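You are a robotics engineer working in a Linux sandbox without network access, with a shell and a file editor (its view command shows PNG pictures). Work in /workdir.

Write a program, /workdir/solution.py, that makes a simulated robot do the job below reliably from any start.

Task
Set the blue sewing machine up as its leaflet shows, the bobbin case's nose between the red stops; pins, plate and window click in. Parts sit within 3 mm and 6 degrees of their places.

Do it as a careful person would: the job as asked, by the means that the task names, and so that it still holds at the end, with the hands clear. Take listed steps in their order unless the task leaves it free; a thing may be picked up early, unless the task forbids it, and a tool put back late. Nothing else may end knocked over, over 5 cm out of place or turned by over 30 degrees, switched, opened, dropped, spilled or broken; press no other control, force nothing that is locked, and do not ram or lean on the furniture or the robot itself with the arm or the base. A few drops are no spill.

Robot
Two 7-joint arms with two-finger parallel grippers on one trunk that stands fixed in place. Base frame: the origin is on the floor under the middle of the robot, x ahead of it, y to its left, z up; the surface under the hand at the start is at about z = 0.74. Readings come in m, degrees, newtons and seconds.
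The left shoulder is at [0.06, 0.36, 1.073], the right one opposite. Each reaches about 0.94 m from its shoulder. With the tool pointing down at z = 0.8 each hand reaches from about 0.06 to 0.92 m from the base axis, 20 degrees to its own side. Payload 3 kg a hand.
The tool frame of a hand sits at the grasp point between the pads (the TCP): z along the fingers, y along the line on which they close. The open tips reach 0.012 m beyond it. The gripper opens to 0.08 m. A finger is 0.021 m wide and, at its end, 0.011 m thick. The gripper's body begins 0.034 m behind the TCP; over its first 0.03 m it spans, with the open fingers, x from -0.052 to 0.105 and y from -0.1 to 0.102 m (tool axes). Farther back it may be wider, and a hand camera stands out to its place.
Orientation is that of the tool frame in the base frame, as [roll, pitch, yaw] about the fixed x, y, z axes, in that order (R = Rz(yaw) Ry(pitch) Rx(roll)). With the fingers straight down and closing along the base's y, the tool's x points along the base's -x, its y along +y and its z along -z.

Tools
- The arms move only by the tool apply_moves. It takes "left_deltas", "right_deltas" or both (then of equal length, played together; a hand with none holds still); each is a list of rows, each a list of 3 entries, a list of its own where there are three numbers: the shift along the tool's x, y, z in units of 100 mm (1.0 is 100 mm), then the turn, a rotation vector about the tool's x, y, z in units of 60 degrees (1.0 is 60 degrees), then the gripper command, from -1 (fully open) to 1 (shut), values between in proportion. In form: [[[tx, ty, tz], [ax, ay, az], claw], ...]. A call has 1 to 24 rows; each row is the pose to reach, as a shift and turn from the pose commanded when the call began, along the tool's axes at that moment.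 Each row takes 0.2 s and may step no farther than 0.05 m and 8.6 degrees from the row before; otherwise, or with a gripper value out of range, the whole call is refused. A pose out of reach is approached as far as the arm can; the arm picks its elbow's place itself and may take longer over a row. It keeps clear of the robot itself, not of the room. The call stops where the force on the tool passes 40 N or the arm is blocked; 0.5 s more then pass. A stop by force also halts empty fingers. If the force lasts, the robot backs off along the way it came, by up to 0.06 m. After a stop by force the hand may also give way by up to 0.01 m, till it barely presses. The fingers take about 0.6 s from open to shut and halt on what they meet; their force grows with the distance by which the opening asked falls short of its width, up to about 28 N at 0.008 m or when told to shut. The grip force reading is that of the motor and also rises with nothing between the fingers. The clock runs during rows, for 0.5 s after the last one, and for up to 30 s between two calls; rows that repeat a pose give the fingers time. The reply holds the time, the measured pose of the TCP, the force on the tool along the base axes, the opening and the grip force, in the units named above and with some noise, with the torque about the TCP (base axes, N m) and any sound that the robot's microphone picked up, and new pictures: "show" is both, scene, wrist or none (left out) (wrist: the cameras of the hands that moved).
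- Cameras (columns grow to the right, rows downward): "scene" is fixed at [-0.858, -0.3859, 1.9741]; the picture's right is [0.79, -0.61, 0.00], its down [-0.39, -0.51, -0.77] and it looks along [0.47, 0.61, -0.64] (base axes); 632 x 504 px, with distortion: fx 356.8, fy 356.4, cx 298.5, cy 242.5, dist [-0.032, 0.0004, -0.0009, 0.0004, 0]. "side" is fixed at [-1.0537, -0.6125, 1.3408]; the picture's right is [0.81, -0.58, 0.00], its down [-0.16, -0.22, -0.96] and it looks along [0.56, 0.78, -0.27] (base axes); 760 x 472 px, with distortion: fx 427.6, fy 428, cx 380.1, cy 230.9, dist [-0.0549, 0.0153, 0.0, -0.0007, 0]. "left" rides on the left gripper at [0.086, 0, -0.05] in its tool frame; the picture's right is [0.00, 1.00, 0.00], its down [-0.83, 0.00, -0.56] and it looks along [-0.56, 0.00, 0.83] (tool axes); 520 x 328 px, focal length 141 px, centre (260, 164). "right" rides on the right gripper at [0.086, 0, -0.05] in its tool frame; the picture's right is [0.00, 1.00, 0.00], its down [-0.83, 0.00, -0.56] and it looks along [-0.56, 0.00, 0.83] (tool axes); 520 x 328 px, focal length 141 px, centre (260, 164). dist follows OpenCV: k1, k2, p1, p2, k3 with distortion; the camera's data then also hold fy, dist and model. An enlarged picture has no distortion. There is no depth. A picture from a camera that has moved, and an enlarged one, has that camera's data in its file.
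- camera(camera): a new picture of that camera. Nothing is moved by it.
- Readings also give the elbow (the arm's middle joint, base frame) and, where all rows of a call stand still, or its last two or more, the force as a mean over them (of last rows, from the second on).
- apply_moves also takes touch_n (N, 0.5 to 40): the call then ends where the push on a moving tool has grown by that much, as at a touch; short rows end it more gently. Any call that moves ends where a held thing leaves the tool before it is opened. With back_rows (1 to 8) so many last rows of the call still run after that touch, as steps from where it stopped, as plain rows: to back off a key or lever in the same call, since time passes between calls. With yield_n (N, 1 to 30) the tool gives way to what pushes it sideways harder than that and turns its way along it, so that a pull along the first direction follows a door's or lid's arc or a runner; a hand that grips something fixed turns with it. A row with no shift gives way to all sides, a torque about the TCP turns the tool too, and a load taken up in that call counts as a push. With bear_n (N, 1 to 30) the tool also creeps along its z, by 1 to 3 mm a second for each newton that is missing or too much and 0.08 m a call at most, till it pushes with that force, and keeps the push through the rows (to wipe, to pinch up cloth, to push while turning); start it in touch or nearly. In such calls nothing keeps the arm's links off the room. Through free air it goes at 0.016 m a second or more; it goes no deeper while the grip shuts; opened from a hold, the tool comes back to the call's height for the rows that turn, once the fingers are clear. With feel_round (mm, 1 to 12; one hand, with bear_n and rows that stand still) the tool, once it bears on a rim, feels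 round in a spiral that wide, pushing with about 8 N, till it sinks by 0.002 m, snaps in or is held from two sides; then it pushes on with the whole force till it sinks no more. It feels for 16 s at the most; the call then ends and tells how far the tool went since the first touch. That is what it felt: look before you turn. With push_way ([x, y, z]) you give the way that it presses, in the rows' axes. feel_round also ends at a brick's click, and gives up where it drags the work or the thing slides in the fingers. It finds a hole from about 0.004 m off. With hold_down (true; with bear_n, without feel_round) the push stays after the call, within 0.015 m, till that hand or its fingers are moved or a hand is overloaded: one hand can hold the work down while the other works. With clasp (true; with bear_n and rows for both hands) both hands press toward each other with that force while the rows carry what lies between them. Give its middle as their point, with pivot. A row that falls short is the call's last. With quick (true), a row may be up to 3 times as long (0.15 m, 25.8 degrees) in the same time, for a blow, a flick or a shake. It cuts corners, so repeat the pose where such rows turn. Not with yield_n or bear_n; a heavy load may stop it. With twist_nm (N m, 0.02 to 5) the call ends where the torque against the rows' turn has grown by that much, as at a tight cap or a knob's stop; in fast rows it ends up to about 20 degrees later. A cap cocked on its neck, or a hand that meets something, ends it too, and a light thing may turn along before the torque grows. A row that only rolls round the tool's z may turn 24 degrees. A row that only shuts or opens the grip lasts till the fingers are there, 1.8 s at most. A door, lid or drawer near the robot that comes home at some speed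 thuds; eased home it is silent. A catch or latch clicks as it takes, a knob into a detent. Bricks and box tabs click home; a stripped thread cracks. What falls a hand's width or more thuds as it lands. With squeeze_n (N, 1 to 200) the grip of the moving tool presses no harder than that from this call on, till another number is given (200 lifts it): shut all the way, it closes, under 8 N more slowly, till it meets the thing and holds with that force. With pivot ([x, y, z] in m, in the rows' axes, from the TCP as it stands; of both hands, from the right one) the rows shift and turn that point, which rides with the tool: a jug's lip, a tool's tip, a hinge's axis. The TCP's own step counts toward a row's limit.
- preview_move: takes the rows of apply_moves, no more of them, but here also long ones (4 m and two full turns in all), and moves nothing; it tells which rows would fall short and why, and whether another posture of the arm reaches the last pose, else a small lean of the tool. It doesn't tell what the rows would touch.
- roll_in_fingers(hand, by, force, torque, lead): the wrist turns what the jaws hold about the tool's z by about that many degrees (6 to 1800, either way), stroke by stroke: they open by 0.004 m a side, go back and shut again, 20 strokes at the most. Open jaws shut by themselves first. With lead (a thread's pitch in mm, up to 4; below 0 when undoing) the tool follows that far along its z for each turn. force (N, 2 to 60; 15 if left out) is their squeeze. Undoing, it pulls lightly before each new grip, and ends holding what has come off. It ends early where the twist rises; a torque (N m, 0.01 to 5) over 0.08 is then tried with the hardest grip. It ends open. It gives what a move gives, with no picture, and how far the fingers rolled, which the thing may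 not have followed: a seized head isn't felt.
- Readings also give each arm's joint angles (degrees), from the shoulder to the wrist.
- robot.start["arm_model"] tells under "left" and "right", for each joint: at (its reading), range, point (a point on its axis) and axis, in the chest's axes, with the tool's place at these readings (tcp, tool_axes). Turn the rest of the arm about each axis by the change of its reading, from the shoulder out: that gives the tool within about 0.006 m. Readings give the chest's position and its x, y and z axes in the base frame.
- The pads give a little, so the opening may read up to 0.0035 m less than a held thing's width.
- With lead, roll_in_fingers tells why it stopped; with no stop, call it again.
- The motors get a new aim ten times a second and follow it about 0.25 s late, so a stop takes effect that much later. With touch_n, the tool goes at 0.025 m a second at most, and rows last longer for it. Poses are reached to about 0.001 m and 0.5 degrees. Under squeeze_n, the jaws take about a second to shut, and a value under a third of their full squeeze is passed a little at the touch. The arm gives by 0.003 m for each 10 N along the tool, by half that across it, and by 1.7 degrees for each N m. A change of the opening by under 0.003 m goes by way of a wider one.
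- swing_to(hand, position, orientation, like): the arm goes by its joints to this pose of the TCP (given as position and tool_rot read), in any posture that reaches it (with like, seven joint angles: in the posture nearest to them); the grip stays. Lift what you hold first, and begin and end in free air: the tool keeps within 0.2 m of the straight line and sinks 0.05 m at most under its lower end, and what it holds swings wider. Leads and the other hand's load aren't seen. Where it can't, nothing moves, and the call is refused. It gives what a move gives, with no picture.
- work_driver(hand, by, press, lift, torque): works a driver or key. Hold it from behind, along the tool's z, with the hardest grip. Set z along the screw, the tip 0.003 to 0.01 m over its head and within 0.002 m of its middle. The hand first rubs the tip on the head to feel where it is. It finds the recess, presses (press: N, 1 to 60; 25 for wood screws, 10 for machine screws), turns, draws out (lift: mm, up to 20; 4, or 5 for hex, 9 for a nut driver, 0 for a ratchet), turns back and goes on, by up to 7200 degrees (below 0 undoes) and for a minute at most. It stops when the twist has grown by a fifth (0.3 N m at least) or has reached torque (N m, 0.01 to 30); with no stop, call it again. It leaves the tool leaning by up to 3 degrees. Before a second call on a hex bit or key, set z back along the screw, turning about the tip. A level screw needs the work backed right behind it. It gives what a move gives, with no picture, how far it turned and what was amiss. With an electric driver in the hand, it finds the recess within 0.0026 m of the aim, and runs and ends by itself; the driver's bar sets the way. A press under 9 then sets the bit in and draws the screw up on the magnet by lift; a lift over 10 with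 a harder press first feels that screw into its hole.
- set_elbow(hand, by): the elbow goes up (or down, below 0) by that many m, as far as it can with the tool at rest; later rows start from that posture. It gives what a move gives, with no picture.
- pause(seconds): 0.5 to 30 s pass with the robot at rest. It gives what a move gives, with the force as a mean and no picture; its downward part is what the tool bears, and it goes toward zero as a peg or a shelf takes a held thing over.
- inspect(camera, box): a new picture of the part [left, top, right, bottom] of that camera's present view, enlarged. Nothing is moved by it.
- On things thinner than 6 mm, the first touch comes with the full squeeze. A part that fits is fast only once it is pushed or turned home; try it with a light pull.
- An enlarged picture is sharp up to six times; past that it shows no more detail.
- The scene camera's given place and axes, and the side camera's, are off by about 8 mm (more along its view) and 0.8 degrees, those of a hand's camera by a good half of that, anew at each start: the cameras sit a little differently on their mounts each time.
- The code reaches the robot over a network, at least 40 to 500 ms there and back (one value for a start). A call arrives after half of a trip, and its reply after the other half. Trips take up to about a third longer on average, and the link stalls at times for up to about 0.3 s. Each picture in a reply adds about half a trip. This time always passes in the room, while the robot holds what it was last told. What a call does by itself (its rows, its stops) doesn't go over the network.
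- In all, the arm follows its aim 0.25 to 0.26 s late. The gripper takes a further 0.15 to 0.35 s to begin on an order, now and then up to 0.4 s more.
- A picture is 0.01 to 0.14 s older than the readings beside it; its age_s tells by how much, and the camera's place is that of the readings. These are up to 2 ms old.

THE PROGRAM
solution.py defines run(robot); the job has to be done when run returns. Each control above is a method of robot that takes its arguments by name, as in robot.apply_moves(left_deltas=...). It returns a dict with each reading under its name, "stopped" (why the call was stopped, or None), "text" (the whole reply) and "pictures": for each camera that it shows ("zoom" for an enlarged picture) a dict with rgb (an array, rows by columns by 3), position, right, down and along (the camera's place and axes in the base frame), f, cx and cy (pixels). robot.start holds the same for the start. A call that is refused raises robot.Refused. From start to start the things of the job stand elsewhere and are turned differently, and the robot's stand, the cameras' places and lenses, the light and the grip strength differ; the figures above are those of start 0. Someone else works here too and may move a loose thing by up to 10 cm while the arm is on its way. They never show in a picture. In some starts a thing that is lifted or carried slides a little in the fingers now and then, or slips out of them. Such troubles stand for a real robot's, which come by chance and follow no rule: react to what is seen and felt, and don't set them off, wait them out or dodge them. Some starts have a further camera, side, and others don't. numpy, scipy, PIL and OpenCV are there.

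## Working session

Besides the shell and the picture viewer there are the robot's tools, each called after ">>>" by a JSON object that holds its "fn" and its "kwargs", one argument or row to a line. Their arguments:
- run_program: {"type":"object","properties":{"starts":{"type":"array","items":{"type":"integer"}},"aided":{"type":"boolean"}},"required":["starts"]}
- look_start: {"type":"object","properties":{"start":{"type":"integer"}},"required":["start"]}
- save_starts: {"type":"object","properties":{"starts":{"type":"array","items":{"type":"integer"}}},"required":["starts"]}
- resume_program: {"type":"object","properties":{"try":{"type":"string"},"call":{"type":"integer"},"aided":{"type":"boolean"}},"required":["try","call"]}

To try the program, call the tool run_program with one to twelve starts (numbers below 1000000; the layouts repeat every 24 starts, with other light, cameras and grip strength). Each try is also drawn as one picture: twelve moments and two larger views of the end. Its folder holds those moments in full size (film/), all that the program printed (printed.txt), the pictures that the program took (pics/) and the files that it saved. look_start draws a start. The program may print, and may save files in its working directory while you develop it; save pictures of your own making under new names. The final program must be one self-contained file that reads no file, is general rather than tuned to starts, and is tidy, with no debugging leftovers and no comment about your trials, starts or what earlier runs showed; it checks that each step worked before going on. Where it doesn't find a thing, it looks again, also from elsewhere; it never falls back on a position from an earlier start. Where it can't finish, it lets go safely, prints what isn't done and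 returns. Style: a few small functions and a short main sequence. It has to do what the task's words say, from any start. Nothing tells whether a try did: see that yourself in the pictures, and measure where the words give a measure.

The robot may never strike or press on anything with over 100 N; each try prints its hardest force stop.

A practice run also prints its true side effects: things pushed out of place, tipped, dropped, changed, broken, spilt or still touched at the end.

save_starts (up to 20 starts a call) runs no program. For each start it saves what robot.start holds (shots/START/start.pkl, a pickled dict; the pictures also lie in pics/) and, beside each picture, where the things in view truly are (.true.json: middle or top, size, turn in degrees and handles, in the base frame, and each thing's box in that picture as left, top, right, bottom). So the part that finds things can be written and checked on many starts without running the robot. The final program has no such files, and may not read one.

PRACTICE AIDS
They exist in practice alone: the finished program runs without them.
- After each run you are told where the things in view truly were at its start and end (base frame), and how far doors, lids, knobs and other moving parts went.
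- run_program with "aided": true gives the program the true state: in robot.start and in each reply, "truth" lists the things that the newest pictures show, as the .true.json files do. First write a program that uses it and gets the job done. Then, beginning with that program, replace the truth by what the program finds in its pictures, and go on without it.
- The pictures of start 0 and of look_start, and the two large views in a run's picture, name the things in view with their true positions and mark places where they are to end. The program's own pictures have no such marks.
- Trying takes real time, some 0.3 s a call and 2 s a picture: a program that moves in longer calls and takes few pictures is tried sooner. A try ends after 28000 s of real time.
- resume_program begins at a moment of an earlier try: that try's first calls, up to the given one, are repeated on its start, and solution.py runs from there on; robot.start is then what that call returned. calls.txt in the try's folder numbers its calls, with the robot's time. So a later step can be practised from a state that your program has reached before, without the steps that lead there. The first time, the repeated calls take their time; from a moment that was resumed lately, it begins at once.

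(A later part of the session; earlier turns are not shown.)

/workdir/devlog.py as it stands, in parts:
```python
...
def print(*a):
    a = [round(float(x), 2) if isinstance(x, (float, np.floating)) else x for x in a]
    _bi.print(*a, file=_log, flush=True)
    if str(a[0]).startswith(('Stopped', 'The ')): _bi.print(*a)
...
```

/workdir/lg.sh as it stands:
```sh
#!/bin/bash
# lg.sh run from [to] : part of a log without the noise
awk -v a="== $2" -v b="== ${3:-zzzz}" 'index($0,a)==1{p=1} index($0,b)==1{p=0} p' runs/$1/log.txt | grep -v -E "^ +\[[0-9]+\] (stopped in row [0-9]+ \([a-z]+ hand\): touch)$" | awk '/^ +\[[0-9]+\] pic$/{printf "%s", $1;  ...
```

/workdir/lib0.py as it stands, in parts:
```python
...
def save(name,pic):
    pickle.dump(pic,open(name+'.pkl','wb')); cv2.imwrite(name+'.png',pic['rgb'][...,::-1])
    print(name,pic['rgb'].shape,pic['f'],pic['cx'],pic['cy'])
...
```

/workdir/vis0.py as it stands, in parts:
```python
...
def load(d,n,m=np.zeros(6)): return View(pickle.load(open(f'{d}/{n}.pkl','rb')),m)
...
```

```bash
cd /workdir; sed -n '/^def make_room/,/^def squarings/p' src/f_handle.py; cat src/e_find.py
```

```text
def make_room(arm, thing, hold):
    """Looks whether something has come near the thing. If not, and it is still missed, parts it from the others."""
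    near = [other for other in arm.things if other.name in PARTS and other is not thing
            and other.shape.sole(other.pose)[2] < TABLE + 15
            and other.distance(thing.middle) < (240 if other.shape.height > 20 else 120)]
    if any([has_moved(arm, other) for other in near]):
        thing.misses = 0
    elif thing.misses > 2:
        for tall in (other for other in near if other.shape in (SPOOL, CONE)):
            clear_away(arm, tall, np.array([thing.middle + (0, 0, 30)]), 60)
        drag_out(arm, thing, hold)


def fetch(arm, thing, hold, there):
    """Gets the thing into the arm's hand, held in one of the ways there."""
    def room_at(place):
        return best_room(ways(arm, thing, place, hold), there, thing.shape)

    def suits(place):
        if is_lying(place) and thing.shape is not PIN:
            return max(ways(arm, thing, place, across(thing.shape, RIGHTING)).values(), default=0) > 3
        return all(room_at(thing.shape.turned(place, yaw)) > 3 for yaw in ((0, -8, 8) if thing.shape.period else (0,)))

    if thing.misses > 1:
        make_room(arm, thing, hold)
    if (room := room_at(thing.pose)) < 3:
        relay(arm, thing, hold, suits, 2 * room)
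    if not pick(arm, thing, hold, there):
        relay(arm, thing, hold, suits)
        if not pick(arm, thing, hold, there):
            thing.misses += 3
            raise Trouble(f"neither hand can get at the {thing.name}")


def clear_away(arm, tall, points, least):
    """If the tall thing stands on the table nearer than least to the points, moves it well away from them."""
    def suits(place, gap=least + 40):
        return distance(tall.shape.solids, at(inv(place), points)).min() > gap

    if tall.pose[2, 3] < TABLE + 10 and not suits(tall.pose, least):
        relay(arm, tall, CONE_BY_TIP if tall.shape is CONE else REACHING, suits)


def clear_well(arm, cone):
    """Makes room for the hand's work in the well."""
    clear_away(arm, cone, at(tool(at(arm.things[0].pose, (*WELL, WELL_FLOOR + 20)), 0, 27), BODY_POINTS), 8)


def bearing(grip):
    """The heading of a tilted hand's fingers in the axes of the thing that it holds."""
    return azimuth(grip[2])


def meet(giver, grip):
    """Carries the held thing to the lowest place where the other hand, facing the giver, can take it with that grip."""
    thing, taker = giver.held, giver.other
    giver.grip = giver.grip @ frame(yaw=bearing(giver.grip) - bearing(grip) + 180)
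    tilt = np.degrees(np.arccos(giver.grip[2, :3] @ grip[2, :3])) / 2
    for z, y, x in product((150, 190, 230, 270), (340, 380, 300), (-50, -90)):
        hand = tool(at(giver.things[0].pose, (x, y, z)), -90 * taker.sign, tilt)
        poses = (giver, hand @ grip @ inv(giver.grip)), (taker, hand), (taker, hand @ frame((0, 0, -90)))
        if all(min(arm.spare_reach(pose), arm.clearance(pose, ignore=[thing])) > 20 for arm, pose in poses):
            if giver.travel(poses[0][1]):
                return
    raise Trouble(f"the hands have no room to pass the {thing.name}")


def hand_over(giver, hold, grip):
    """Passes the held round thing to the other hand."""
    thing, taker = giver.held, giver.other
    meet(giver, grip)
    check_grip(giver)
    taker.opening = hold.width + 20
    hand = thing.pose @ inv(grip)
    taker.reach(hand @ frame((0, 0, -90)))
    taker.go(hand @ frame((0, 0, -25)))
    taker.touch(hand, 4, 3)
    taker.settle(hand, 0.7, 1)
    close_on(taker, thing, hold, grip)
    giver.held = None
    giver.set_opening(hold.width + 20)
    giver.go(giver.pose @ frame((0, 0, -90)))
    giver.park()


# ---------------------------------------------------------------- putting down

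def check_grip(arm):
    """Looks at the thing in the fingers and notes how far it has slid and turned."""
    thing, shape, half = arm.held, arm.held.shape, arm.width / 2 + 0.5
    view = arm.look(thing.middle, max(24, shape.radius + 10, shape.height / 2 + 10))
    pads = [Thing("", Shape([box(-9, 9, half, half + 15, -34, 12), box(-9, 9, -half - 15, -half, -34, 12)]), arm.pose)]
    is_edge_on = shape.height < 20 and shape is not HOOK and unit(at(inv(thing.pose), view.eye))[2] < 0.45
    best = thing.pose if is_edge_on else best_fit(view, shape, thing.pose, arm.pose, pads)
    if shape is CASE and unhidden(at(best, dots(5, 12, 21)), view.eye, pads).all():
        turned = pointed(view, shape, best, 40)
        best = turned if red_nose(view, turned) > 0.1 else best
    print("  held", round(arm.width, 1), "agree", round(agreement(view, shape, thing.pose, pads), 2), round(agreement(view, shape, best, pads), 2), "shift 0", (best - thing.pose)[:3, 3], turn_vector(inv(thing.pose) @ best)) #D
    thing.pose, arm.grip = best, inv(arm.pose) @ best


def squarings(grip):
# ---------------------------------------------------------------- finding things

PARTS = {"left felt": FELT, "right felt": FELT, "plate": PLATE, "cone": CONE, "attachment": ATTACHMENT,
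         "pin block": PIN_BLOCK, "bobbin case": CASE, "window": WINDOW, "wound bobbin": WOUND_BOBBIN,
         "hook": HOOK, "bare bobbin": BARE_BOBBIN, "spool holder": HOLDER, "spool": SPOOL}
CLEAR = 0.62      # the score of a close look that leaves no doubt
LEVELS = (0, 6, TRAY_LEVEL, BASE_TOP, BED_TOP)      # above the table, where a stray part may lie
# The middles of the pictures that cover the table, in the machine's axes.
LEFT_TILES = [(-75, 230), (95, 230), (95, 490), (-75, 490)]
FAR_TILES = [(-120, 60), (-20, 360), (190, 300), (0, 640)]
RIGHT_TILES = [(170, 90), (-120, -100), (-40, -300), (180, -160)]
MACHINE_TILES = [(-30, -85, BED_TOP), (-20, 80, BED_TOP), (50, -90, MACHINE_TOP), (50, 70, MACHINE_TOP)]
# Viewpoints as (distance, yaw, tilt, lean).
HOLE_VIEWS = [(250, 0, -10, -15), (220, 50, -10, -25), (250, 80, 10, 0), (160, 20, 25, -30), (135, 10, 0, 12),
              (220, -40, 0, -5), (300, 0, 30, 0), (200, -50, 25, 10), (190, 65, 30, -10), (150, -20, 15, -15)]
FELT_VIEWS = [(330, 0, 20, 0), (260, -40, 0, -5), (280, -75, -10, -25), (170, -20, 0, -20), (300, 0, -20, 0),
              (250, 50, -10, -25), (280, 80, 10, 0), (170, 30, 10, -32), (240, -70, 25, -10), (220, 45, 25, 10),
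              (180, -20, 25, -20), (300, 70, 35, 0)]


def machine_in(view):
    """The machine's rough pose in a whole picture, or None. The fit allows for the camera's unknown mount."""
    guesses = search(view, MACHINE, frame((700, -200, TABLE)), (200, 250, 0), range(-20, 21, 4), 8, 6)
    fits = [refine([view], MACHINE, guess, (15, 15, 8, 1, 1, 5), reaches=(14, 9, 5, 3)) for guess in guesses]
    if fits:
        best = max(fits, key=lambda fit: agreement(view, MACHINE, fit))
        level = frame((*best[:2, 3], TABLE), heading(best))
        return refine([view], MACHINE, level, (10, 10, 0, 0, 0, 1), reaches=(6, 4))


def find_machine(arm):
    """Finds the machine, and learns from its holes both its exact pose and the camera's mount."""
    start = arm.pose
    for shift in ((0, 0, 0), (-60, 0, 100), (-60, 100, 100), (-60, -100, 100)):
        with suppress(Trouble):
            arm.go(moved(start, shift))
            arm.mount = np.zeros(6)
            pose = machine_in(View(arm.call("camera", camera=arm.side)["pictures"][arm.side], arm.pose, arm.mount))
            if pose is not None:
                for thing in arm.things:
                    thing.pose = pose
                arm.other.park()
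                return calibrate(arm, MACHINE_HOLES, pose, (52, -20, MACHINE_TOP), 45, HOLE_VIEWS)
    raise Trouble("the machine was not found")


def calibrate(arm, shape, pose, point, radius, viewpoints):
    """Looks at a shape from many sides, to learn both its pose and the camera's mount."""
    target = at(pose, point)
    views = (arm.look(target, radius) for stance in viewpoints if arm.travel(viewpoint(target, *stance)))
    views = list(islice(views, 7))
    for span in (26, 12, 6):
        arm.mount, pose, count = fit_mount(views, shape, pose, span)
    print(arm.side, len(views), arm.mount.round(2), pose[:3, 3].round(2), round(heading(pose), 2)) #D
    if count < 4:
        raise Trouble(f"the {arm.side} camera could not be measured")
    return pose


def viewpoints(arm, point, away):
    """Poses with room from which the camera sees the point, the ones nearly above it first."""
    slants = (-10, -10), (0, -10), (-10, 10), (0, 0), (0, 10), (10, 0), (20, 0), (35, -10)
    for yaws, farther in product(((0, -30, 30), np.multiply((90, 135, 180), -arm.sign)), (1, 1.3, 1.7)):
        for yaw, (tilt, lean) in product(yaws, slants):
            pose = viewpoint(point, farther * away, azimuth(point - arm.shoulder) / 2 + yaw, tilt, lean)
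            if arm.spare_reach(pose) > 0 and arm.clearance(pose) > 15:
                if unhidden(np.array([point + (0, 0, 20)]), (pose @ CAMERA)[:3, 3], arm.things[:1]):
                    yield pose


def overview(arm, point, radius, away=370):
    """A picture of what lies around the point, or None."""
    arm.other.park()
    if any(map(arm.travel, islice(viewpoints(arm, point, away), 6))):
        return arm.look(point, radius)


def levels_at(place, thing, things):
    """The heights of the surfaces on which the thing could lie at that place, or a little above or anywhere below."""
    levels = [other.pose[2, 3] + solid[2] + solid[5] for other in things
              if other is not thing and other.pose is not None and not is_lying(other.pose)
              for solid in other.shape.solids
              if distance([solid], np.r_[at(inv(other.pose), place)[:2], solid[2]]) < 1
              and other.pose[2, 3] + solid[2] - solid[5] < place[2] + 20]
    return [TABLE] + levels


def screens(thing, things):
    """The other things that are apt to hide a part of the thing."""
    return [other for other in things if other is not thing and other.pose is not None
            and other.shape in (MACHINE, LEAFLET, PIN, PIN_BLOCK, CONE, FELT)]


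def rest(view, shape, pose, levels, others):
    """Tells the height of a thing by its size in the picture. If one of the levels is near, it rests on that."""
    pose = refine([view], shape, pose, (9, 9, 15, 0, 0, 0), others)
    ray, drop = shape.middle(pose) - view.eye, min(np.subtract(levels, shape.sole(pose)[2]), key=abs)
    return moved(pose, ray / ray[2] * drop) if abs(drop) < 5 else pose


def is_possible(place, thing, things):
    """Whether nothing else stands at that place and, once the tray is known, something bears the thing there."""
    others = [other for other in things if other is not thing and other.pose is not None and other.shape is not UNKNOWN]
    gap = place[2] - max(levels_at(place, thing, others))
    return gap > -2 and (gap < 6 or all(other.shape is not TRAY for other in others)) and all(
        norm((other.middle - place)[:2]) > 12 for other in others if other.shape.radius < 30)


def is_on_machine_edge(shape, pose, machine):
    """Whether what looks like a fallen thing there can only be an edge of the machine."""
    return is_lying(pose) and distance(MACHINE_EDGES, at(inv(machine.pose), shape.middle(pose))) < 0


def by_score(sighting):
    """Sorts pairs of a score and a pose so that the best come first."""
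    return -sighting[0]


def spot(sights, thing, things, levels, postures=(np.eye(4),), least=0.5):
    """Scores and poses, the best first, for the thing at one of the levels in the sights (views and their points)."""
    shape, others, found = thing.shape, screens(thing, things), []
    for (view, point), level, posture in product(sights, levels, postures):
        size, period = (shape.height / 2, 360) if is_lying(posture) else (shape.radius, shape.period or 1)
        step = 1.5 if size < 25 else 2.5
        yaws = np.arange(0, period, np.degrees(2 * step / max(size, 25)))
        for pose in search(view, shape, frame((*point[:2], TABLE + level)) @ posture, (160, 160, 0), yaws, step, 4):
            if is_possible(shape.sole(pose), thing, things) and not is_on_machine_edge(shape, pose, things[0]):
                pose = align(view, shape, pose, others, (1.3 * step, 1, 0.8))
                best = refine([view], shape, pose, (3, 3, 5, 0, 0, 0), others, (1,))
                found.append((rating(view, shape, best, others), pose))
    found.sort(key=by_score)
    print("spot", thing.name, *[f"{s:.2f}{at(inv(things[0].pose), shape.middle(p)).round()}{'L' * int(is_lying(p))}" for s, p in found[:3] if s > 0.4]) #D
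    return [(score, pose) for score, pose in found if score > least]


def survey(arm, tiles):
    """Pictures of the table beside the machine, each with the point in its middle."""
    points = [at(arm.things[0].pose, (x, y, 0)) for x, y in tiles]
    return [(view, point) for point in points if (view := overview(arm, point, 125))]


def find_laid_out(arm, thing, sights):
    """The pose of a thing that is still as it was laid out. If the sights don't show it, adds some from elsewhere."""
    tried, shifted = [], np.add(LEFT_TILES, (-30, 70))
    for looker, tiles in ((arm, ()), (arm.other, RIGHT_TILES[:1]), (arm, FAR_TILES), (arm, shifted)):
        sights += survey(looker, tiles)
        guesses = spot(sights, thing, arm.things, [thing.shape.level])[:4]
        sure = [(score, pose) for score, pose in guesses if score > 0.7]
        if (pose := first_clear(sure or close_looks(arm, thing, guesses, tried))) is not None:
            return pose
    raise Trouble(f"the {thing.name} was not found")


def find_all(arm, parts, sights):
    """Finds the parts, those first that show most clearly, so that no other is taken for them."""
    def clearness(part):
        scores = [score for score, _ in spot(sights, part, arm.things, [part.shape.level])]
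        return max(scores) if scores and part.shape is not BARE_BOBBIN else 0     # The wound bobbin looks like it.

    for part in sorted(parts, key=clearness, reverse=True):
        part.pose = find_laid_out(arm, part, sights)
        arm.things.append(part)
    return parts


def find_leaflet(arm, sights):
    """The pose of the leaflet, which leans behind the parts. If the sights don't show it well, adds some."""
    middle = arm.things[0].pose @ frame((215, 390, 5), 0, LEAFLET_LEAN)
    for tiles, least in (((), 0.6), ([(150, 240)], 0.5), ([(160, 400), (130, 180)], 0.3)):
        sights += survey(arm, tiles)
        views = [view for view, _ in sights]
        guesses = (guess for view in views for guess in search(view, LEAFLET, middle, (54, 90, 0), range(-8, 9), 3))
        fits = (refine(views, LEAFLET, guess, (9, 9, 0, 0, 0, 2), reaches=(12, 5, 2), axes=frame(guess[:3, 3]))
                for guess in guesses)
        rated = sorted(((sum(agreement(view, LEAFLET, fit) for view in views), fit) for fit in fits), key=by_score)
        print("  leaflet", *[f"{s:.2f}{at(inv(arm.things[0].pose), p[:3, 3]).round()}{heading(p):.1f}" for s, p in rated[:3]]) #D
        if (pose := first_clear(rated, least)) is not None:
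            return pose
    raise Trouble("the leaflet was not found")


def sockets(block):
    """The poses of the pins that stand in the block."""
    return [block.pose @ frame((0, y, 6)) for y in (-27.5, 27.5)]


def find_parts(left, right):
    """Finds the machine and the parts, and learns the cameras' mounts. Gives the things by name."""
    things = left.things
    machine, unknown = Thing("machine", MACHINE), Thing("unknown", UNKNOWN)
    things += [machine, unknown]
    machine.pose = unknown.pose = find_machine(right)
    sights = survey(left, LEFT_TILES)
    calibrate(left, FELT, find_laid_out(left, Thing("felt", FELT), sights), (0, 0, 4), 30, FELT_VIEWS)
    for view, _ in sights:
        view.remount(left.mount)
    things.append(Thing("leaflet", LEAFLET, find_leaflet(left, sights)))
    parts = {name: Thing(name, shape) for name, shape in PARTS.items()}
    felt, _, plate = find_all(left, list(parts.values())[:3], sights)
    side = np.sign(at(inv(plate.pose), felt.middle)[1])     # The plate and the felts lie at the two ends of the tray.
    things.append(Thing("tray", TRAY, plate.pose @ frame(yaw=90 + 90 * side) @ frame((0, -90, -TRAY_LEVEL))))
    find_all(left, list(parts.values())[3:], sights)
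    pins = sorted(sockets(parts["pin block"]), key=lambda pose: norm(pose[:3, 3] - left.shoulder))
    things += [Thing(name, PIN, pose) for name, pose in zip(("right pin", "left pin"), pins)]
    things.remove(unknown)
    return {thing.name: thing for thing in things}


def measure(view, thing, things, guess, span, depth, turns=(0,)):
    """The score and pose of the thing in a close view, within span beside the guess and depth above or below it."""
    shape, others, best = thing.shape, screens(thing, things), (0, None)
    yaws = np.arange(-6, 7, 2) if is_lying(guess) else np.array((-6, 0, 6) if shape.period else (0,))
    for reach, some in product({0, depth}, np.array_split(turns, min(len(turns), 2))):
        for pose in search(view, shape, guess, (span, span, reach), np.add.outer(some, yaws).flat, 1, 2, others):
            levels = [shape.sole(guess)[2], TABLE + TRAY_LEVEL] + levels_at(shape.sole(pose), thing, things)
            pose = align(view, shape, rest(view, shape, pose, levels, others) if reach else pose, others)
            floats = abs(np.subtract(levels, shape.sole(pose)[2])).min() > 1
            score = rating(view, shape, pose, others) - 0.01 * min(abs(pose - guess)[2, 3], 8) - 0.06 * floats
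            if score > best[0] and shape.sole(pose)[2] > TABLE - 2 and not is_on_machine_edge(shape, pose, things[0]):
                best = score, pose
    print("  measure", thing.name, *(["9 9 9 9"] if best[1] is None else [(best[1] - guess)[:3, 3], round(heading(inv(guess) @ best[1]), 1)]), round(best[0], 2)) #D
    return best


def look_down(arm, point, radius, away):
    """A picture from above by the nearer hand that gets there, or None."""
    for looker in sorted((arm, arm.other), key=lambda hand: norm(hand.shoulder - point)):
        if view := overview(looker, point, radius, away):
            return view


def look_closely(arm, thing, guess, span, depth=0):
    """The thing's score and pose from a close look near the guess."""
    shape = thing.shape
    view = look_down(arm, shape.middle(guess), max(shape.radius, shape.height / 2) + 25, 200 + shape.height / 2)
    turns = range(0, 360, 180 if shape.height > 20 else 15) if is_lying(guess) else (0,)
    return measure(view, thing, arm.things, guess, span, depth, turns) if view else (0, None)


def first_clear(sightings, least=CLEAR):
    """The first pose that scores above least, or None."""
    return next((pose for score, pose in sightings if score > least), None)


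def close_looks(arm, thing, guesses, tried):
    """Scores and poses from close looks at the guesses, but for those tried before."""
    for _, guess in guesses:
        place = np.r_[thing.shape.middle(guess), 10 * is_lying(guess)]
        if all(norm(place - other) > 8 for other in tried):
            tried.append(place)
            yield look_closely(arm, thing, guess, 10, 14)


def sightings(arm, thing, last):
    """Looks for the thing around its last place, then all over the table and the machine, and at last at faint traces.

    Gives a score and a pose for each close look."""
    tiles = [(*tile, 0) for tile in LEFT_TILES + FAR_TILES + RIGHT_TILES] + MACHINE_TILES
    points, tried, faint = sorted(at(arm.things[0].pose, tiles), key=lambda point: norm(point - last)), [], []
    for point in [(last[0] + shift, last[1], TABLE) for shift in (0, 110, -70)] + points:
        if view := look_down(arm, np.array(point), 120, 370):
            levels = LEVELS if point[2] < TABLE + MACHINE_TOP - 1 else (MACHINE_TOP, MACHINE_TOP + 4)
            guesses = spot([(view, point)], thing, arm.things, levels, thing.shape.postures, 0.3)[:4]
            faint += guesses
            yield from close_looks(arm, thing, [guess for guess in guesses if guess[0] > 0.5], tried)
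    yield from islice(close_looks(arm, thing, sorted(faint, key=by_score), tried), 8)


def find_anywhere(arm, thing, last, least=CLEAR):
    """The pose from the first clear sighting; if there is none, from the best one that scores above least."""
    best = least, None
    for score, pose in sightings(arm, thing, last):
        if score > best[0]:
            best = score, pose
        if score > CLEAR:
            break
    return best[1]


def find_block(arm, block):
    """Notes where the block is now, with the pins that stand in it."""
    if (pose := find_anywhere(arm, block, block.middle)) is not None:
        for pin in arm.things:
            if pin.shape is PIN and pin.pose is not None and block.distance(pin.pose[:3, 3]) < 0:
                pin.pose = pose @ inv(block.pose) @ pin.pose
        block.pose = pose


def find_in_block(arm, pin, block):
    """The pin's pose if it stands in its block, or None."""
    find_block(arm, block)
    places = sorted(sockets(block), key=lambda pose: norm(pose[:3, 3] - arm.other.shoulder))
    return first_clear(look_closely(arm, pin, place, 6) for place in places)


def find_at_seat(arm, thing):
    """The thing's pose if it is at its seat, or None. The plate may lie there with one end down in the well."""
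    tips = (0, -1, 1) if thing.shape is PLATE else (0,)
    guesses = [thing.seat @ frame((0, 3.5 * tip, -1.5 * abs(tip)), roll=10 * tip) for tip in tips]
    return first_clear(sorted((look_closely(arm, thing, guess, 15) for guess in guesses), key=by_score))


def whereabouts(arm, thing, last):
    """The thing's pose: at its seat or in its block if it last was near there, or wherever else it has got to."""
    was_at_seat = thing.seat is not None and norm((last - thing.seat)[:2, 3]) < 40
    pose = find_at_seat(arm, thing) if was_at_seat else None
    block = next(other for other in arm.things if other.shape is PIN_BLOCK)
    if pose is None and thing.shape is PIN and block.distance(last[:3, 3]) < 45 and not is_lying(last):
        pose = find_in_block(arm, thing, block)
    if pose is None:
        for felt in (other for other in arm.things if thing.shape is PIN and other.shape is FELT):
            find_again(arm, felt)       # A falling pin is apt to tip a felt over itself.
        pose = find_anywhere(arm, thing, thing.shape.middle(last), CLEAR if was_at_seat else 0.5)
    if pose is None and not was_at_seat:
        raise Trouble(f"the {thing.name} was not found")
    return thing.seat if pose is None else pose


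def find_again(arm, thing):
    """Notes where the thing is now. During the search it counts as being nowhere."""
    pose, thing.pose = thing.pose, None
    try:
        pose = whereabouts(arm, thing, pose)
    finally:
        thing.pose = pose


def has_moved(arm, thing):
    """Tells whether the thing has left its noted place, and if so finds it anew."""
    last = thing.middle
    if look_closely(arm, thing, thing.pose, 3)[0] < CLEAR:
        with suppress(Trouble):
            (find_block if thing.shape is PIN_BLOCK else find_again)(arm, thing)
    return norm(thing.middle - last) > 4
```

```bash
cd /workdir; W=170 ./lg.sh 075_start249 "window" "attachment" | head -80; grep -n -i -E "snap|pop" runs/075_start249/log.txt | cut -c1-260 | head -30
```

```text
== window: call 163, clock 292, cpu 42
  left way (0, 27, (0, 0, 0)) 1.4 (0, 27, (0, 0, 0)) 12
[167]  measure window [0.71 0.53 0.  ] -1.5 0.9
  width 21.1
[177]  held 21.2 agree 0.04 0.04 shift 0 [0. 0. 0.] [ 0.  0. -0.]
   [179] heard: snap / stopped in row 4 (left hand): touch
  lowered [-0.46  0.26  4.2 ]
   [180] the left tool went since the first touch: [-0.0008, 0.0006, -0.0004] / heard: pop / stopped in row 3 (left hand): it sank and bears again, or is held from two si
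  lowered [-1.36  0.76  3.4 ]
  lowered [-0.36 -0.24  3.7 ]
  pressed [-0.09 -0.04  0.22] 1 [-0.01  0.05  0.06]
  pressed [-0.29 -0.24  0.02] 1 [-0.01  0.05 -0.06]
  pressed [ 0.01 -0.34 -0.18] 1 [0.03 0.03 0.  ]
  pressed [ 0.61  0.06 -0.28] 1 [ 0.05  0.04 -0.03]
Trying again: the window is not home.
  swing left 1 [118.2, 13.2, -130.3, 118.0, 10.9, 70.8, -16.6]
[207]  measure window [-0.09  0.59  0.  ] 1.0 0.84
  left way (0, np.float64(26.04759708421133), (np.float64(0.3350505253636615), np.float64(0.0), np.float64(3.3))) 3.8 (0, np.float64(26.04759708421133), (np.float64(0.335
[212]  measure window [-1.4  -0.22  2.5 ] -1.0 0.91
  width 0.2
Trying again: the fingers missed the window.
[225]  measure window [0.07 0.49 0.  ] 1.0 0.87
  pressed [-0.29 -0.34 -0.08] 1 [ 0.03  0.08 -0.02]
  pressed [ 0.21 -0.54 -0.18] 1 [0.04 0.05 0.01]
  pressed [ 0.51  0.26 -0.08] 1 [ 0.    0.02 -0.01]
  pressed [ 0.31  0.16 -0.18] 1 [-0.03  0.06 -0.03]
Trying again: the window is not home.
[249]  measure window [-0.41 -0.07  0.  ] 0.5 0.86
  left way (0, np.float64(25.884576981251072), (np.float64(0.3308697903695373), np.float64(0.0), np.float64(3.3))) 3.8 (0, np.float64(25.884576981251072), (np.float64(0.3
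[254]  measure window [-1.83  0.34  2.5 ] -0.5 0.92
   [260] heard: pop
  width 0.1
Trying again: the fingers missed the window.
[268]  measure window [2.05 0.74 0.  ] 0.5 0.87
   [274] heard: snap
  pressed [ 2.71  0.76 -0.38] 1 [ 0.03 -0.02  0.03]
  pressed [ 0.31 -1.54 -0.08] 1 [0.03 0.07 0.06]
  pressed [ 0.71 -0.34 -0.38] 1 [ 0.    0.04 -0.03]
  pressed [ 0.01 -0.74 -0.18] 1 [ 0.   -0.03 -0.01]
Trying again: the window is not home.
[292]  measure window [-0.56  0.66  0.  ] 1.0 0.86
[295]  measure spool [-0.06  0.15  0.  ] 0.0 0.96
[300]  measure pin block [ 0.17 -0.16  0.  ] -0.0 0.88
  left way (0, np.float64(25.65015364594762), (np.float64(0.32490389237566414), np.float64(0.0), np.float64(3.3))) 3.8 (0, np.float64(25.65015364594762), (np.float64(0.32
[303]  measure window [-1.73 -0.17  2.5 ] -0.0 0.9
  width 0.3
Trying again: the fingers missed the window.
[316]  measure window [-0.38  0.43  0.  ] 0.5 0.88
  pressed [0.11 0.46 0.02] 1 [ 0.   -0.02 -0.04]
  pressed [-0.09 -0.64 -0.18] 1 [ 0.04  0.02 -0.01]
  pressed [ 0.31 -0.24  0.02] 1 [ 0.01 -0.01  0.  ]
  pressed [ 0.31 -0.84 -0.28] 1 [0.05 0.06 0.03]
Trying again: the window is not home.
[340]  measure window [-0.28  1.    0.  ] 1.0 0.88
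[343]  measure spool [ 0.2  -0.03  0.  ] 0.0 0.97
[348]  measure pin block [-0.26 -0.35  0.  ] 0.0 0.91
  drag left [-69.28  40.     0.  ] (0, 35, (0, 0, 0)) 6.0 9.6
  swing left 1 [39.5, -11.6, -44.0, 117.5, -8.6, 70.9, -1.3]
[359]  measure window [-0.14  0.98  0.  ] 0.5 0.88
  right way (0, np.float64(25.960690740093767), (np.float64(0.3328185005939705), np.float64(0.0), np.float64(3.3))) 3.8 (0, np.float64(25.960690740093767), (np.float64(0.
[362]  measure window [-0.19 -0.32  0.  ] -0.0 0.85
  width 21.0
[372]  held 21.0 agree 0.29 0.29 shift 0 [0. 0. 0.] [-0.  0. -0.]
  put down [1.08 0.08 2.6 ]
  left way (0, 27, (0, 0, 0)) 12.0 (0, 27, (0, 0, 0)) 12
[381]  measure window [2.39 0.77 0.  ] -0.5 0.78
  width 20.8
[391]  held 20.8 agree 0.34 0.34 shift 0 [0. 0. 0.] [-0. -0. -0.]
  lowered [-0.02 -0.07  2.5 ]
  pressed [ 0.81 -0.54 -0.18] 1 [ 0.03  0.02 -0.04]
  pressed [ 0.71 -0.94 -0.08] 1 [0.02 0.03 0.01]
  pressed [ 0.91 -0.64 -0.18] 1 [ 0.07  0.04 -0.02]
  pressed [ 0.11 -0.24  0.02] 1 [ 0.02  0.03 -0.02]
Trying again: the window is not home.
[418]  measure window [-0.37  0.67  0.  ] 1.0 0.88
  left way (0, np.float64(25.78955274800096), (np.float64(0.32844495355156733), np.float64(0.0), np.float64(3.3))) 3.8 (0, np.float64(25.78955274800096), (np.float64(0.32
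[423]  measure window [-1.67 -0.55  2.5 ] -1.0 0.91
  width 0.0
Trying again: the fingers missed the window.
[437]  measure window [-0.72  0.07  0.  ] 1.0 0.81
100:   [159] heard: snap
110:   [179] heard: snap / stopped in row 4 (left hand): touch
112:   [180] the left tool went since the first touch: [-0.0008, 0.0006, -0.0004] / heard: pop / stopped in row 3 (left hand): it sank and bears again, or is held from two sides
143:   [260] heard: pop
148:   [274] heard: snap
```

```bash
cd /workdir; ls runs/075_start249 | head -30; grep -n "heard" runs/075_start249/log.txt | cut -c1-200; sed -n 90,116p runs/075_start249/log.txt | cut -c1-220; cat devlog.py
```

```text
calls.txt
ck_bobbincase.pkl
ck_clear.pkl
ck_end.pkl
ck_hook.pkl
ck_plate.pkl
ck_window.pkl
ck_woundbobbin.pkl
film
film.png
log.txt
p0002.pkl
p0007.pkl
p0010.pkl
p0013.pkl
p0016.pkl
p0019.pkl
p0022.pkl
p0025.pkl
p0030.pkl
p0033.pkl
p0036.pkl
p0039.pkl
p0042.pkl
p0045.pkl
p0048.pkl
p0051.pkl
p0054.pkl
p0057.pkl
p0060.pkl
100:   [159] heard: snap
110:   [179] heard: snap / stopped in row 4 (left hand): touch
112:   [180] the left tool went since the first touch: [-0.0008, 0.0006, -0.0004] / heard: pop / stopped in row 3 (left hand): it sank and bears again, or is held from two sides
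143:   [260] heard: pop
148:   [274] heard: snap
== plate: call 134, clock 233, cpu 40
  left way (0, 27, (0, -28, 0)) 4.6 (0, 27, (0, -28, 0)) 12
   [137] pic
  measure plate [0.81 0.43 0.  ] -0.1 0.97
  width 26.1
   [146] pic
  held 26.1 agree 0.22 0.22 shift 0 [0. 0. 0.] [-0.  0.  0.]
  lowered [-0.24 -0.14  4.8 ]
   [158] stopped in row 12 (left hand): touch
  pressed [ 0.57 -0.04  4.54] 0 [0.02 0.01 0.01]
   [159] heard: snap
   [162] stopped in row 13 (left hand): touch
  pressed [ 0.27  0.96 -0.36] 1 [ 0.02  0.03 -0.01]
== window: call 163, clock 292, cpu 42
  left way (0, 27, (0, 0, 0)) 1.4 (0, 27, (0, 0, 0)) 12
   [167] pic
  measure window [0.71 0.53 0.  ] -1.5 0.9
  width 21.1
   [177] pic
  held 21.2 agree 0.04 0.04 shift 0 [0. 0. 0.] [ 0.  0. -0.]
   [179] heard: snap / stopped in row 4 (left hand): touch
  lowered [-0.46  0.26  4.2 ]
   [180] the left tool went since the first touch: [-0.0008, 0.0006, -0.0004] / heard: pop / stopped in row 3 (left hand): it sank and bears again, or is held from two sides
   [181] stopped in row 3 (left hand): touch
  lowered [-1.36  0.76  3.4 ]
  lowered [-0.36 -0.24  3.7 ]
   [188] stopped in row 14 (left hand): touch
import pickle as _pk, time as _time, builtins as _bi, traceback as _tb
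np.set_printoptions(suppress=True, linewidth=170, precision=2)
_log = open('log.txt', 'w')
def print(*a):
    a = [round(float(x), 2) if isinstance(x, (float, np.floating)) else x for x in a]
    _bi.print(*a, file=_log, flush=True)
    if str(a[0]).startswith(('Stopped', 'The ')): _bi.print(*a)
class Spy:
    "logs every picture with its readings"
    def __init__(s, r, n=0): s.r, s.n, s.start, s.Refused, s.last = r, n, r.start, r.Refused, r.start
    def __getattr__(s, name):
        def call(**kw):
            rep = getattr(s.r, name)(**kw); s.n += 1
            if 'left_position' in rep: s.last = rep
            for k, p in rep.get('pictures', {}).items():
                arm = ARMS.get(kw.get('camera', k))
                extra = dict(mount=arm.mount, things={t.name: t.pose for t in arm.things}, held=arm.held and arm.held.name) if arm else {}
                _pk.dump(dict(p, cam=kw.get('camera', k), rep={a: b for a, b in s.last.items() if a != 'pictures'}, truth=rep.get('truth'), **extra), open(f'p{s.n:04d}.pkl', 'wb'))
                print(f'   [{s.n}] pic')
            note = ' / '.join(l for l in rep['text'].split('\n') if not l.startswith(('clock', 'left_', 'right_', 'chest', 'left joints', 'right joints', 'truth', 'stops so far', 'hardest press')))
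            if name not in ('inspect', 'camera') and note and not (name == 'preview_move' and 'short' not in note): print(f'   [{s.n}] ' + note.replace('the force on the tool changed by as much as was asked', 'touch').split('; the commanded')[0][:200])
            if 'passed its limit' in rep['text'] or 'blocked' in rep['text']:
                for k in ('left', 'right'):
                    if k + '_deltas' in kw: print('   at', 1000 * np.array(rep[k + '_position']), rep[k + '_tool_rot'], 'F', rep[k + '_force'], 'T', rep[k + '_wrist_torque'], 'J', rep[k + '_joint angles'], 'E', rep[k + '_elbow'])
            return rep
        return call
ARMS = {}
_init = Arm.__init__
def _new(self, robot, side, things): _init(self, robot, side, things); ARMS[side] = self
Arm.__init__ = _new
```

```bash
cd /workdir; for d in runs/07[0-5]_start*; do echo -n "$d: "; grep -o -E "^== [a-z ]+|heard: [a-z, ]+" $d/log.txt | awk '/^==/{s=$2 $3; next} /snap|pop/{printf "%s:%s; ", s, $0}' | sed 's/heard: //g'; echo; done | cut -c1-220
```

```text
runs/070_start198: plate:snap; window:snap; rightpin:snap; leftpin:snap; 
runs/070_start200: plate:snap; window:snap; rightpin:snap ; leftpin:snap; 
runs/070_start205: 
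runs/070_start213: plate:snap; window:snap ; rightpin:snap; leftpin:snap ; 
runs/070_start215: plate:snap; window:snap; rightpin:snap; leftpin:snap; 
runs/070_start217: plate:snap; window:snap ; rightpin:snap; leftpin:snap ; 
runs/070_start228: plate:snap; window:snap; rightpin:snap ; leftpin:snap ; 
runs/070_start233: plate:snap; window:snap; rightpin:snap ; leftpin:snap; 
runs/071_start194: plate:snap; window:snap ; rightpin:snap ; leftpin:snap; 
runs/071_start195: plate:snap ; window:snap; rightpin:snap ; leftpin:snap ; 
runs/071_start197: plate:snap; window:snap; rightpin:snap ; leftpin:snap ; 
runs/071_start202: plate:snap; window:snap ; rightpin:snap; leftpin:snap ; 
runs/071_start206: plate:snap; window:snap ; rightpin:snap ; leftpin:snap ; 
runs/071_start216: plate:snap; window:snap; rightpin:snap; leftpin:snap ; 
runs/071_start222: plate:snap; window:snap; rightpin:snap; leftpin:snap ; 
runs/071_start229: plate:snap; window:snap; rightpin:snap; leftpin:snap ; 
runs/072_start202: 
runs/073_start199: plate:snap; window:snap; rightpin:snap ; leftpin:snap; 
runs/073_start201: plate:snap ; window:snap; rightpin:snap ; leftpin:snap ; 
runs/073_start203: plate:snap; window:snap ; rightpin:snap ; leftpin:snap ; 
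runs/073_start207: plate:snap; window:snap; rightpin:snap ; leftpin:snap ; 
runs/073_start211: plate:snap; window:snap; rightpin:snap; leftpin:snap; 
runs/073_start212: plate:snap; window:snap ; rightpin:snap ; leftpin:snap ; 
runs/073_start220: plate:snap ; window:snap ; rightpin:snap ; leftpin:snap ; 
runs/073_start241: plate:snap; window:snap; rightpin:snap ; leftpin:snap; 
runs/073_start252: plate:snap; window:snap ; rightpin:snap ; leftpin:snap; 
runs/074_start212: 
runs/075_start240: plate:snap; window:snap; rightpin:snap ; leftpin:snap ; 
runs/075_start242: plate:snap; window:snap; rightpin:snap ; leftpin:snap; 
runs/075_start243: plate:snap; window:snap; rightpin:snap; leftpin:snap ; 
runs/075_start244: plate:snap ; window:snap ; rightpin:snap ; leftpin:snap ; 
runs/075_start245: plate:snap; window:snap; rightpin:snap; leftpin:snap ; 
runs/075_start246: plate:snap; window:snap; rightpin:snap ; leftpin:snap ; 
runs/075_start247: plate:snap; window:snap ; rightpin:snap ; leftpin:snap; 
runs/075_start248: plate:snap; window:snap ; rightpin:snap ; leftpin:snap ; 
runs/075_start249: plate:snap; window:snap ; window:pop ; window:pop; window:snap; 
runs/075_start250: plate:snap ; window:snap; rightpin:snap ; leftpin:snap ; 
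```

```bash
cd /workdir; python3 - <<'E'
import pickle, numpy as np
from PIL import Image
import glob
ims=[]
for n in (207,359,372,381,391,418):
    try:
        p=pickle.load(open(f'runs/075_start249/p{n:04d}.pkl','rb'))
        ims.append(Image.fromarray(np.asarray(p['rgb']).astype('uint8')).resize((480,303)))
    except Exception as e: print(n,e)
W=Image.new('RGB',(1440,606))
for i,im in enumerate(ims): W.paste(im,(480*(i%3),303*(i//3)))
W.save('v/a.png')
E
sed -n 176,184p runs/075_start249/calls.txt | cut -c1-200
```

```text
176 326.5 s apply_moves
177 326.9 s inspect
178 328.8 s apply_moves
179 330.4 s apply_moves
180 337.2 s apply_moves
181 338.8 s apply_moves
182 340.0 s apply_moves
183 341.4 s apply_moves
184 342.8 s apply_moves
```

View /workdir/v/a.png

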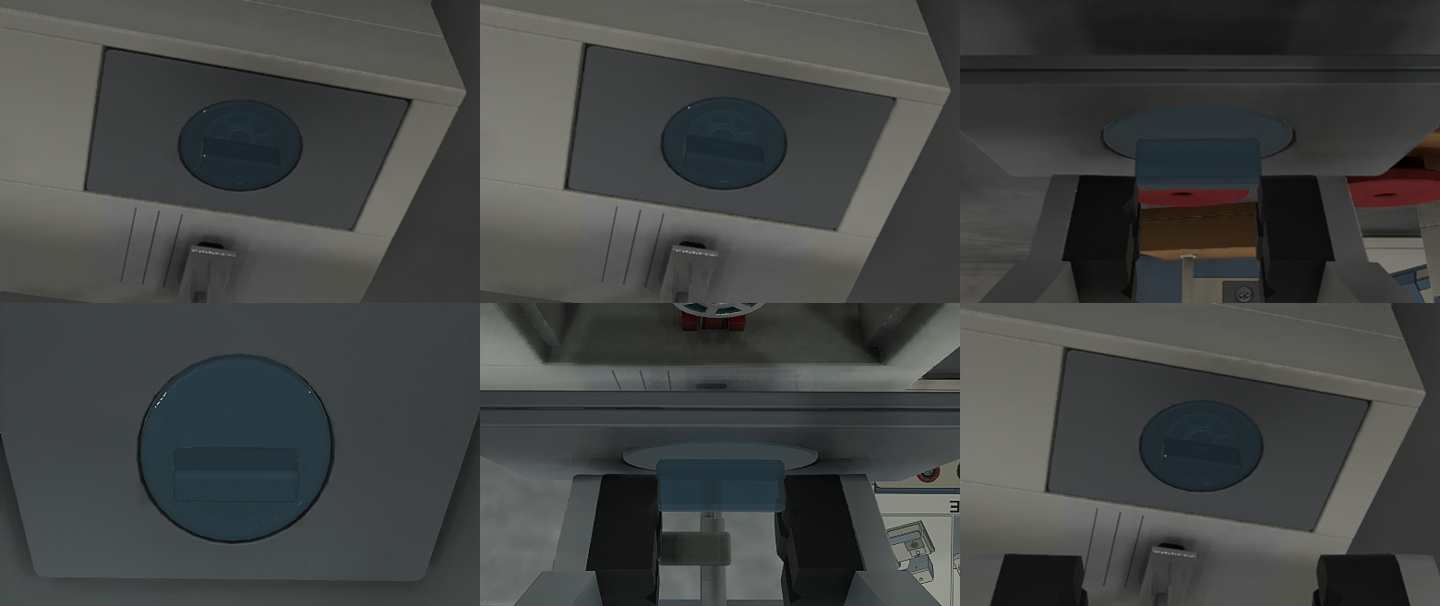

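```bash
cd /workdir; W=170 ./lg.sh 075_start244 "push" "right pin" | head -70; echo ......; W=170 ./lg.sh 075_start246 "right felt" "spool" | head -50; cat d1.py
```

```text
== push: call 283, clock 469, cpu 66
  left way (0, 0, (0, 0, 0)) 12.0 (0, 0, (0, 0, 0)) 12.0
[286]  measure cone [-0.62 -0.34  0.  ] 0.0 0.97
  width 26.5
[295]  held 26.5 agree 0.82 0.82 shift 0 [0. 0. 0.] [ 0. -0.  0.]
  put down [-0.2   0.77  0.2 ]
  right way (90, -15, (0, 0, 0)) 12.0 (0, -15, (0, 0, 0)) 12
[304]  measure cone [-0.87  1.91  0.  ] -0.0 0.93
  width 26.3
[311]  held 26.3 agree 0.88 0.88 shift 0 [0. 0. 0.] [-0.  0.  0.]
  shove 12.0 [175.28  -8.21  16.8   27.  ]
  shove 11.98 [178.23  -9.68  15.68  27.01]
   [313] heard: thud / stopped in row 10 (right hand): the held thing left the tool
Trying again: the cone slipped out of the fingers.
[319]spot cone 0.80[ 26. 245.  16.]L 0.53[ 39. 246.  16.]L 0.53[ 18. 246.  16.]L
[322]  measure cone [-0.39  0.05  0.  ] 0.0 0.79
[327]spot spool
[330]spot spool
[335]spot spool
[340]spot spool 0.87[133. 141.  28.] 0.68[136. 139.  28.] 0.42[122. 130.  14.]L
[345]  measure spool [-0.72  0.15  0.  ] 0.0 0.97
Trying again: neither hand can get at the cone.
[350]spot cone 0.85[ 25. 246.  16.]L 0.67[ 16. 245.  16.]L 0.47[ 35. 246.  16.]L
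[353]  measure cone [ 0.41 -0.13  0.  ] 0.0 0.78
[358]spot spool
[361]spot spool
[366]spot spool
[371]spot spool 0.88[133. 141.  28.] 0.57[136. 139.  28.]
[376]  measure spool [-0.93 -0.18  0.  ] 0.0 0.98
[381]  measure left felt [-0.77  0.55  0.  ] 0.0 0.9
[384]  measure right felt [-0.5   0.16  0.  ] 0.0 0.82
[389]  measure spool [-0.29  0.35  0.  ] 0.0 0.97
[394]  measure pin block [-0.47 -0.01  0.  ] 0.4 0.92
  drag right [-80.   0.   0.] (315, 27, (0, 0, 0)) 10.8 10.6
[406]spot cone 0.83[-55. 245.  16.]L 0.64[-65. 245.  16.]L 0.49[-46. 244.  16.]L
[409]  measure cone [-0.57  0.19  0.  ] -0.0 0.85
  right way (345, 90, (3, 0, 0)) 10.0 (345, 90, (3, 0, 0)) 12.0
[414]  measure cone [0.14 0.1  0.  ] -0.0 0.86
  width 32.0
[424]  held 31.5 agree 0.47 0.83 shift 0 [-2.06 -2.39 -0.94] [-0.08 -0.3  -0.  ]
  put down [-0.47 -0.22 -0.23]
  left way (165, -76, (3, 0, 0)) 10.8 (60, -76, (3, 0, 0)) 6.5
[433]  measure cone [-1.16 -0.    0.  ] 0.1 0.87
  width 31.9
[443]  held 31.9 agree 0.88 0.88 shift 0 [0. 0. 0.] [-0.  0.  0.]
  put down [ 0.08 -0.1   0.59]
  right way (90, -15, (0, 0, 0)) 12.0 (0, -15, (0, 0, 0)) 12
[452]  measure cone [-0.88 -0.22  0.  ] -0.0 0.92
  width 26.1
[459]  held 26.1 agree 0.87 0.87 shift 0 [0. 0. 0.] [-0. -0.  0.]
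  shove 11.99 [169.9   -9.19  17.07  27.  ]
  shove 11.98 [171.05 -10.83  16.04  27.01]
Trying again: the right hand has no clear way to [ 819. -113.  858.].
[464]  held 26.1 agree 0.88 0.88 shift 0 [0. 0. 0.] [-0.  0.  0.]
  put down [-0.26  1.18  0.1 ]
[473]spot cone 0.93[-69. 211.  48.] 0.66[-65. 209.  48.] 0.52[-34. 117.  88.]L
[476]  measure cone [0.06 0.06 0.  ] 0.0 0.95
[481]spot spool 0.57[113. 151.  14.]L
[484]  measure spool [-15.21  59.85   0.  ] -0.0 0.19
[487]spot spool
[492]spot spool
[497]spot spool 0.89[133. 140.  28.] 0.42[143. 133.  14.]L 0.41[122. 129.  14.]L
[502]  measure spool [-1.32  0.59  0.  ] 0.0 0.97
......
== right felt: call 367, clock 684, cpu 74
  left way (0, 0, (0, 0, 0)) 7.3 (315, 0, (0, 0, 0)) 10.9
[373]  measure right felt [-0.87 -0.37  0.  ] -0.0 0.92
  width 44.3
[381]  held 44.3 agree 0.49 0.76 shift 0 [-0.08 -1.27  0.01] [-0.33 -0.33 -0.  ]
  put down [ 0.56 -0.42  0.1 ]
  right way (150, -10, (0, 0, 0)) 4.5 (180, -10, (0, 0, 0)) 10.3
[390]  measure right felt [0.39 1.76 0.  ] -0.0 0.99
  width 44.4
   [398] stopped in row 6 (right hand): the held thing left the tool
Trying again: the right felt slipped out of the fingers.
[404]spot right felt 0.44[-84. 214.   2.]
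[407]spot right felt
[410]spot right felt 0.50[-80. 213.   2.]
[413]  measure right felt [-5.13 -2.74  0.  ] 0.0 0.41
[416]spot right felt
[421]spot right felt
[424]spot right felt
[429]spot right felt 0.53[-91. 208.   2.]
[432]  measure right felt [6.8  2.29 0.  ] 0.0 0.33
[437]spot right felt
[442]spot right felt
[447]spot right felt
[450]spot right felt
[455]spot right felt
[460]spot right felt
[465]spot right felt
[470]spot right felt
[475]spot right felt
[478]spot right felt
[483]spot right felt
[486]spot right felt
[491]spot right felt 0.42[-86. 217.   2.]
[494]spot right felt
[497]spot right felt 0.59[-80. 214.   2.]
[500]  measure right felt [-4.05 -3.87  0.  ] 0.0 0.4
[503]spot right felt 0.48[-86. 212.   2.] 0.42[-81. 209.   2.]
[508]spot right felt
[511]spot right felt
[516]spot right felt 0.55[-90. 207.   2.]
[519]  measure right felt [6.33 3.11 0.  ] 0.0 0.41
[524]spot right felt
[529]spot right felt
[534]spot right felt
[537]spot right felt
[542]spot right felt
  swing left 1 [-42.2, -9.6, 32.2, 117.4, 5.6, 70.8, -12.1]
[548]spot right felt
[553]spot right felt
[558]spot right felt
def dump(name):
    left, right = ARMS['left'], ARMS['right']; robot = left.robot
    left.robot = right.robot = None
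    _pk.dump((left, right, robot.n), open(f"ck_{name.replace(' ', '')}.pkl", "wb"))
    left.robot = right.robot = robot
    print(f"== {name}: call {robot.n}, clock {robot.last['clock']:.0f}, cpu {_time.process_time():.0f}")
def restore(path, robot):
    left, right, n = _pk.load(open(path, "rb"))
    robot = Spy(robot, n)
    for arm in left, right: arm.robot = robot; arm.note(robot.start); ARMS[arm.side] = arm
    return left, right, {t.name: t for t in left.things}
import sys as _sys, types as _types
_m = _sys.modules.setdefault('sol', _types.ModuleType('sol'))
for _c in (Arm, Thing, Shape, Hold): _c.__module__ = 'sol'; setattr(_m, _c.__name__, _c)
SHAPES = {k: v for k, v in globals().items() if isinstance(v, Shape)}
Shape.__reduce__ = lambda s: (_shape, ([k for k, v in SHAPES.items() if v is s][0],))
def _shape(k): return SHAPES[k]
_shape.__module__ = 'sol'; _m._shape = _shape
_carry_out, _run = carry_out, run
def carry_out(arm, part, *a):
    dump(part.name); _carry_out(arm, part, *a)
_free = prepare
def prepare(*a):
    dump('push' if a[0] is push_out else 'clear'); _free(*a)
def run(robot):
    _run(Spy(robot)); dump('end')
def resume(robot, run, name, last=None):
    left, right, T = restore(f"/workdir/runs/{run}/ck_{name.replace(' ', '')}.pkl", robot)
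    names = [s.name for s in STEPS]
    try:
        if name == 'push': prepare(push_out, right, T['spool'], T['cone']); name = 'right pin'
        for step in STEPS[names.index(name):names.index(last) + 1 if last else None]:
            carry_out(ARMS[step.side], T[step.name], step, seat_of(step, T))
    except Trouble as trouble: print('Stopped:', trouble)
    withdraw(left); withdraw(right); dump('end')
```

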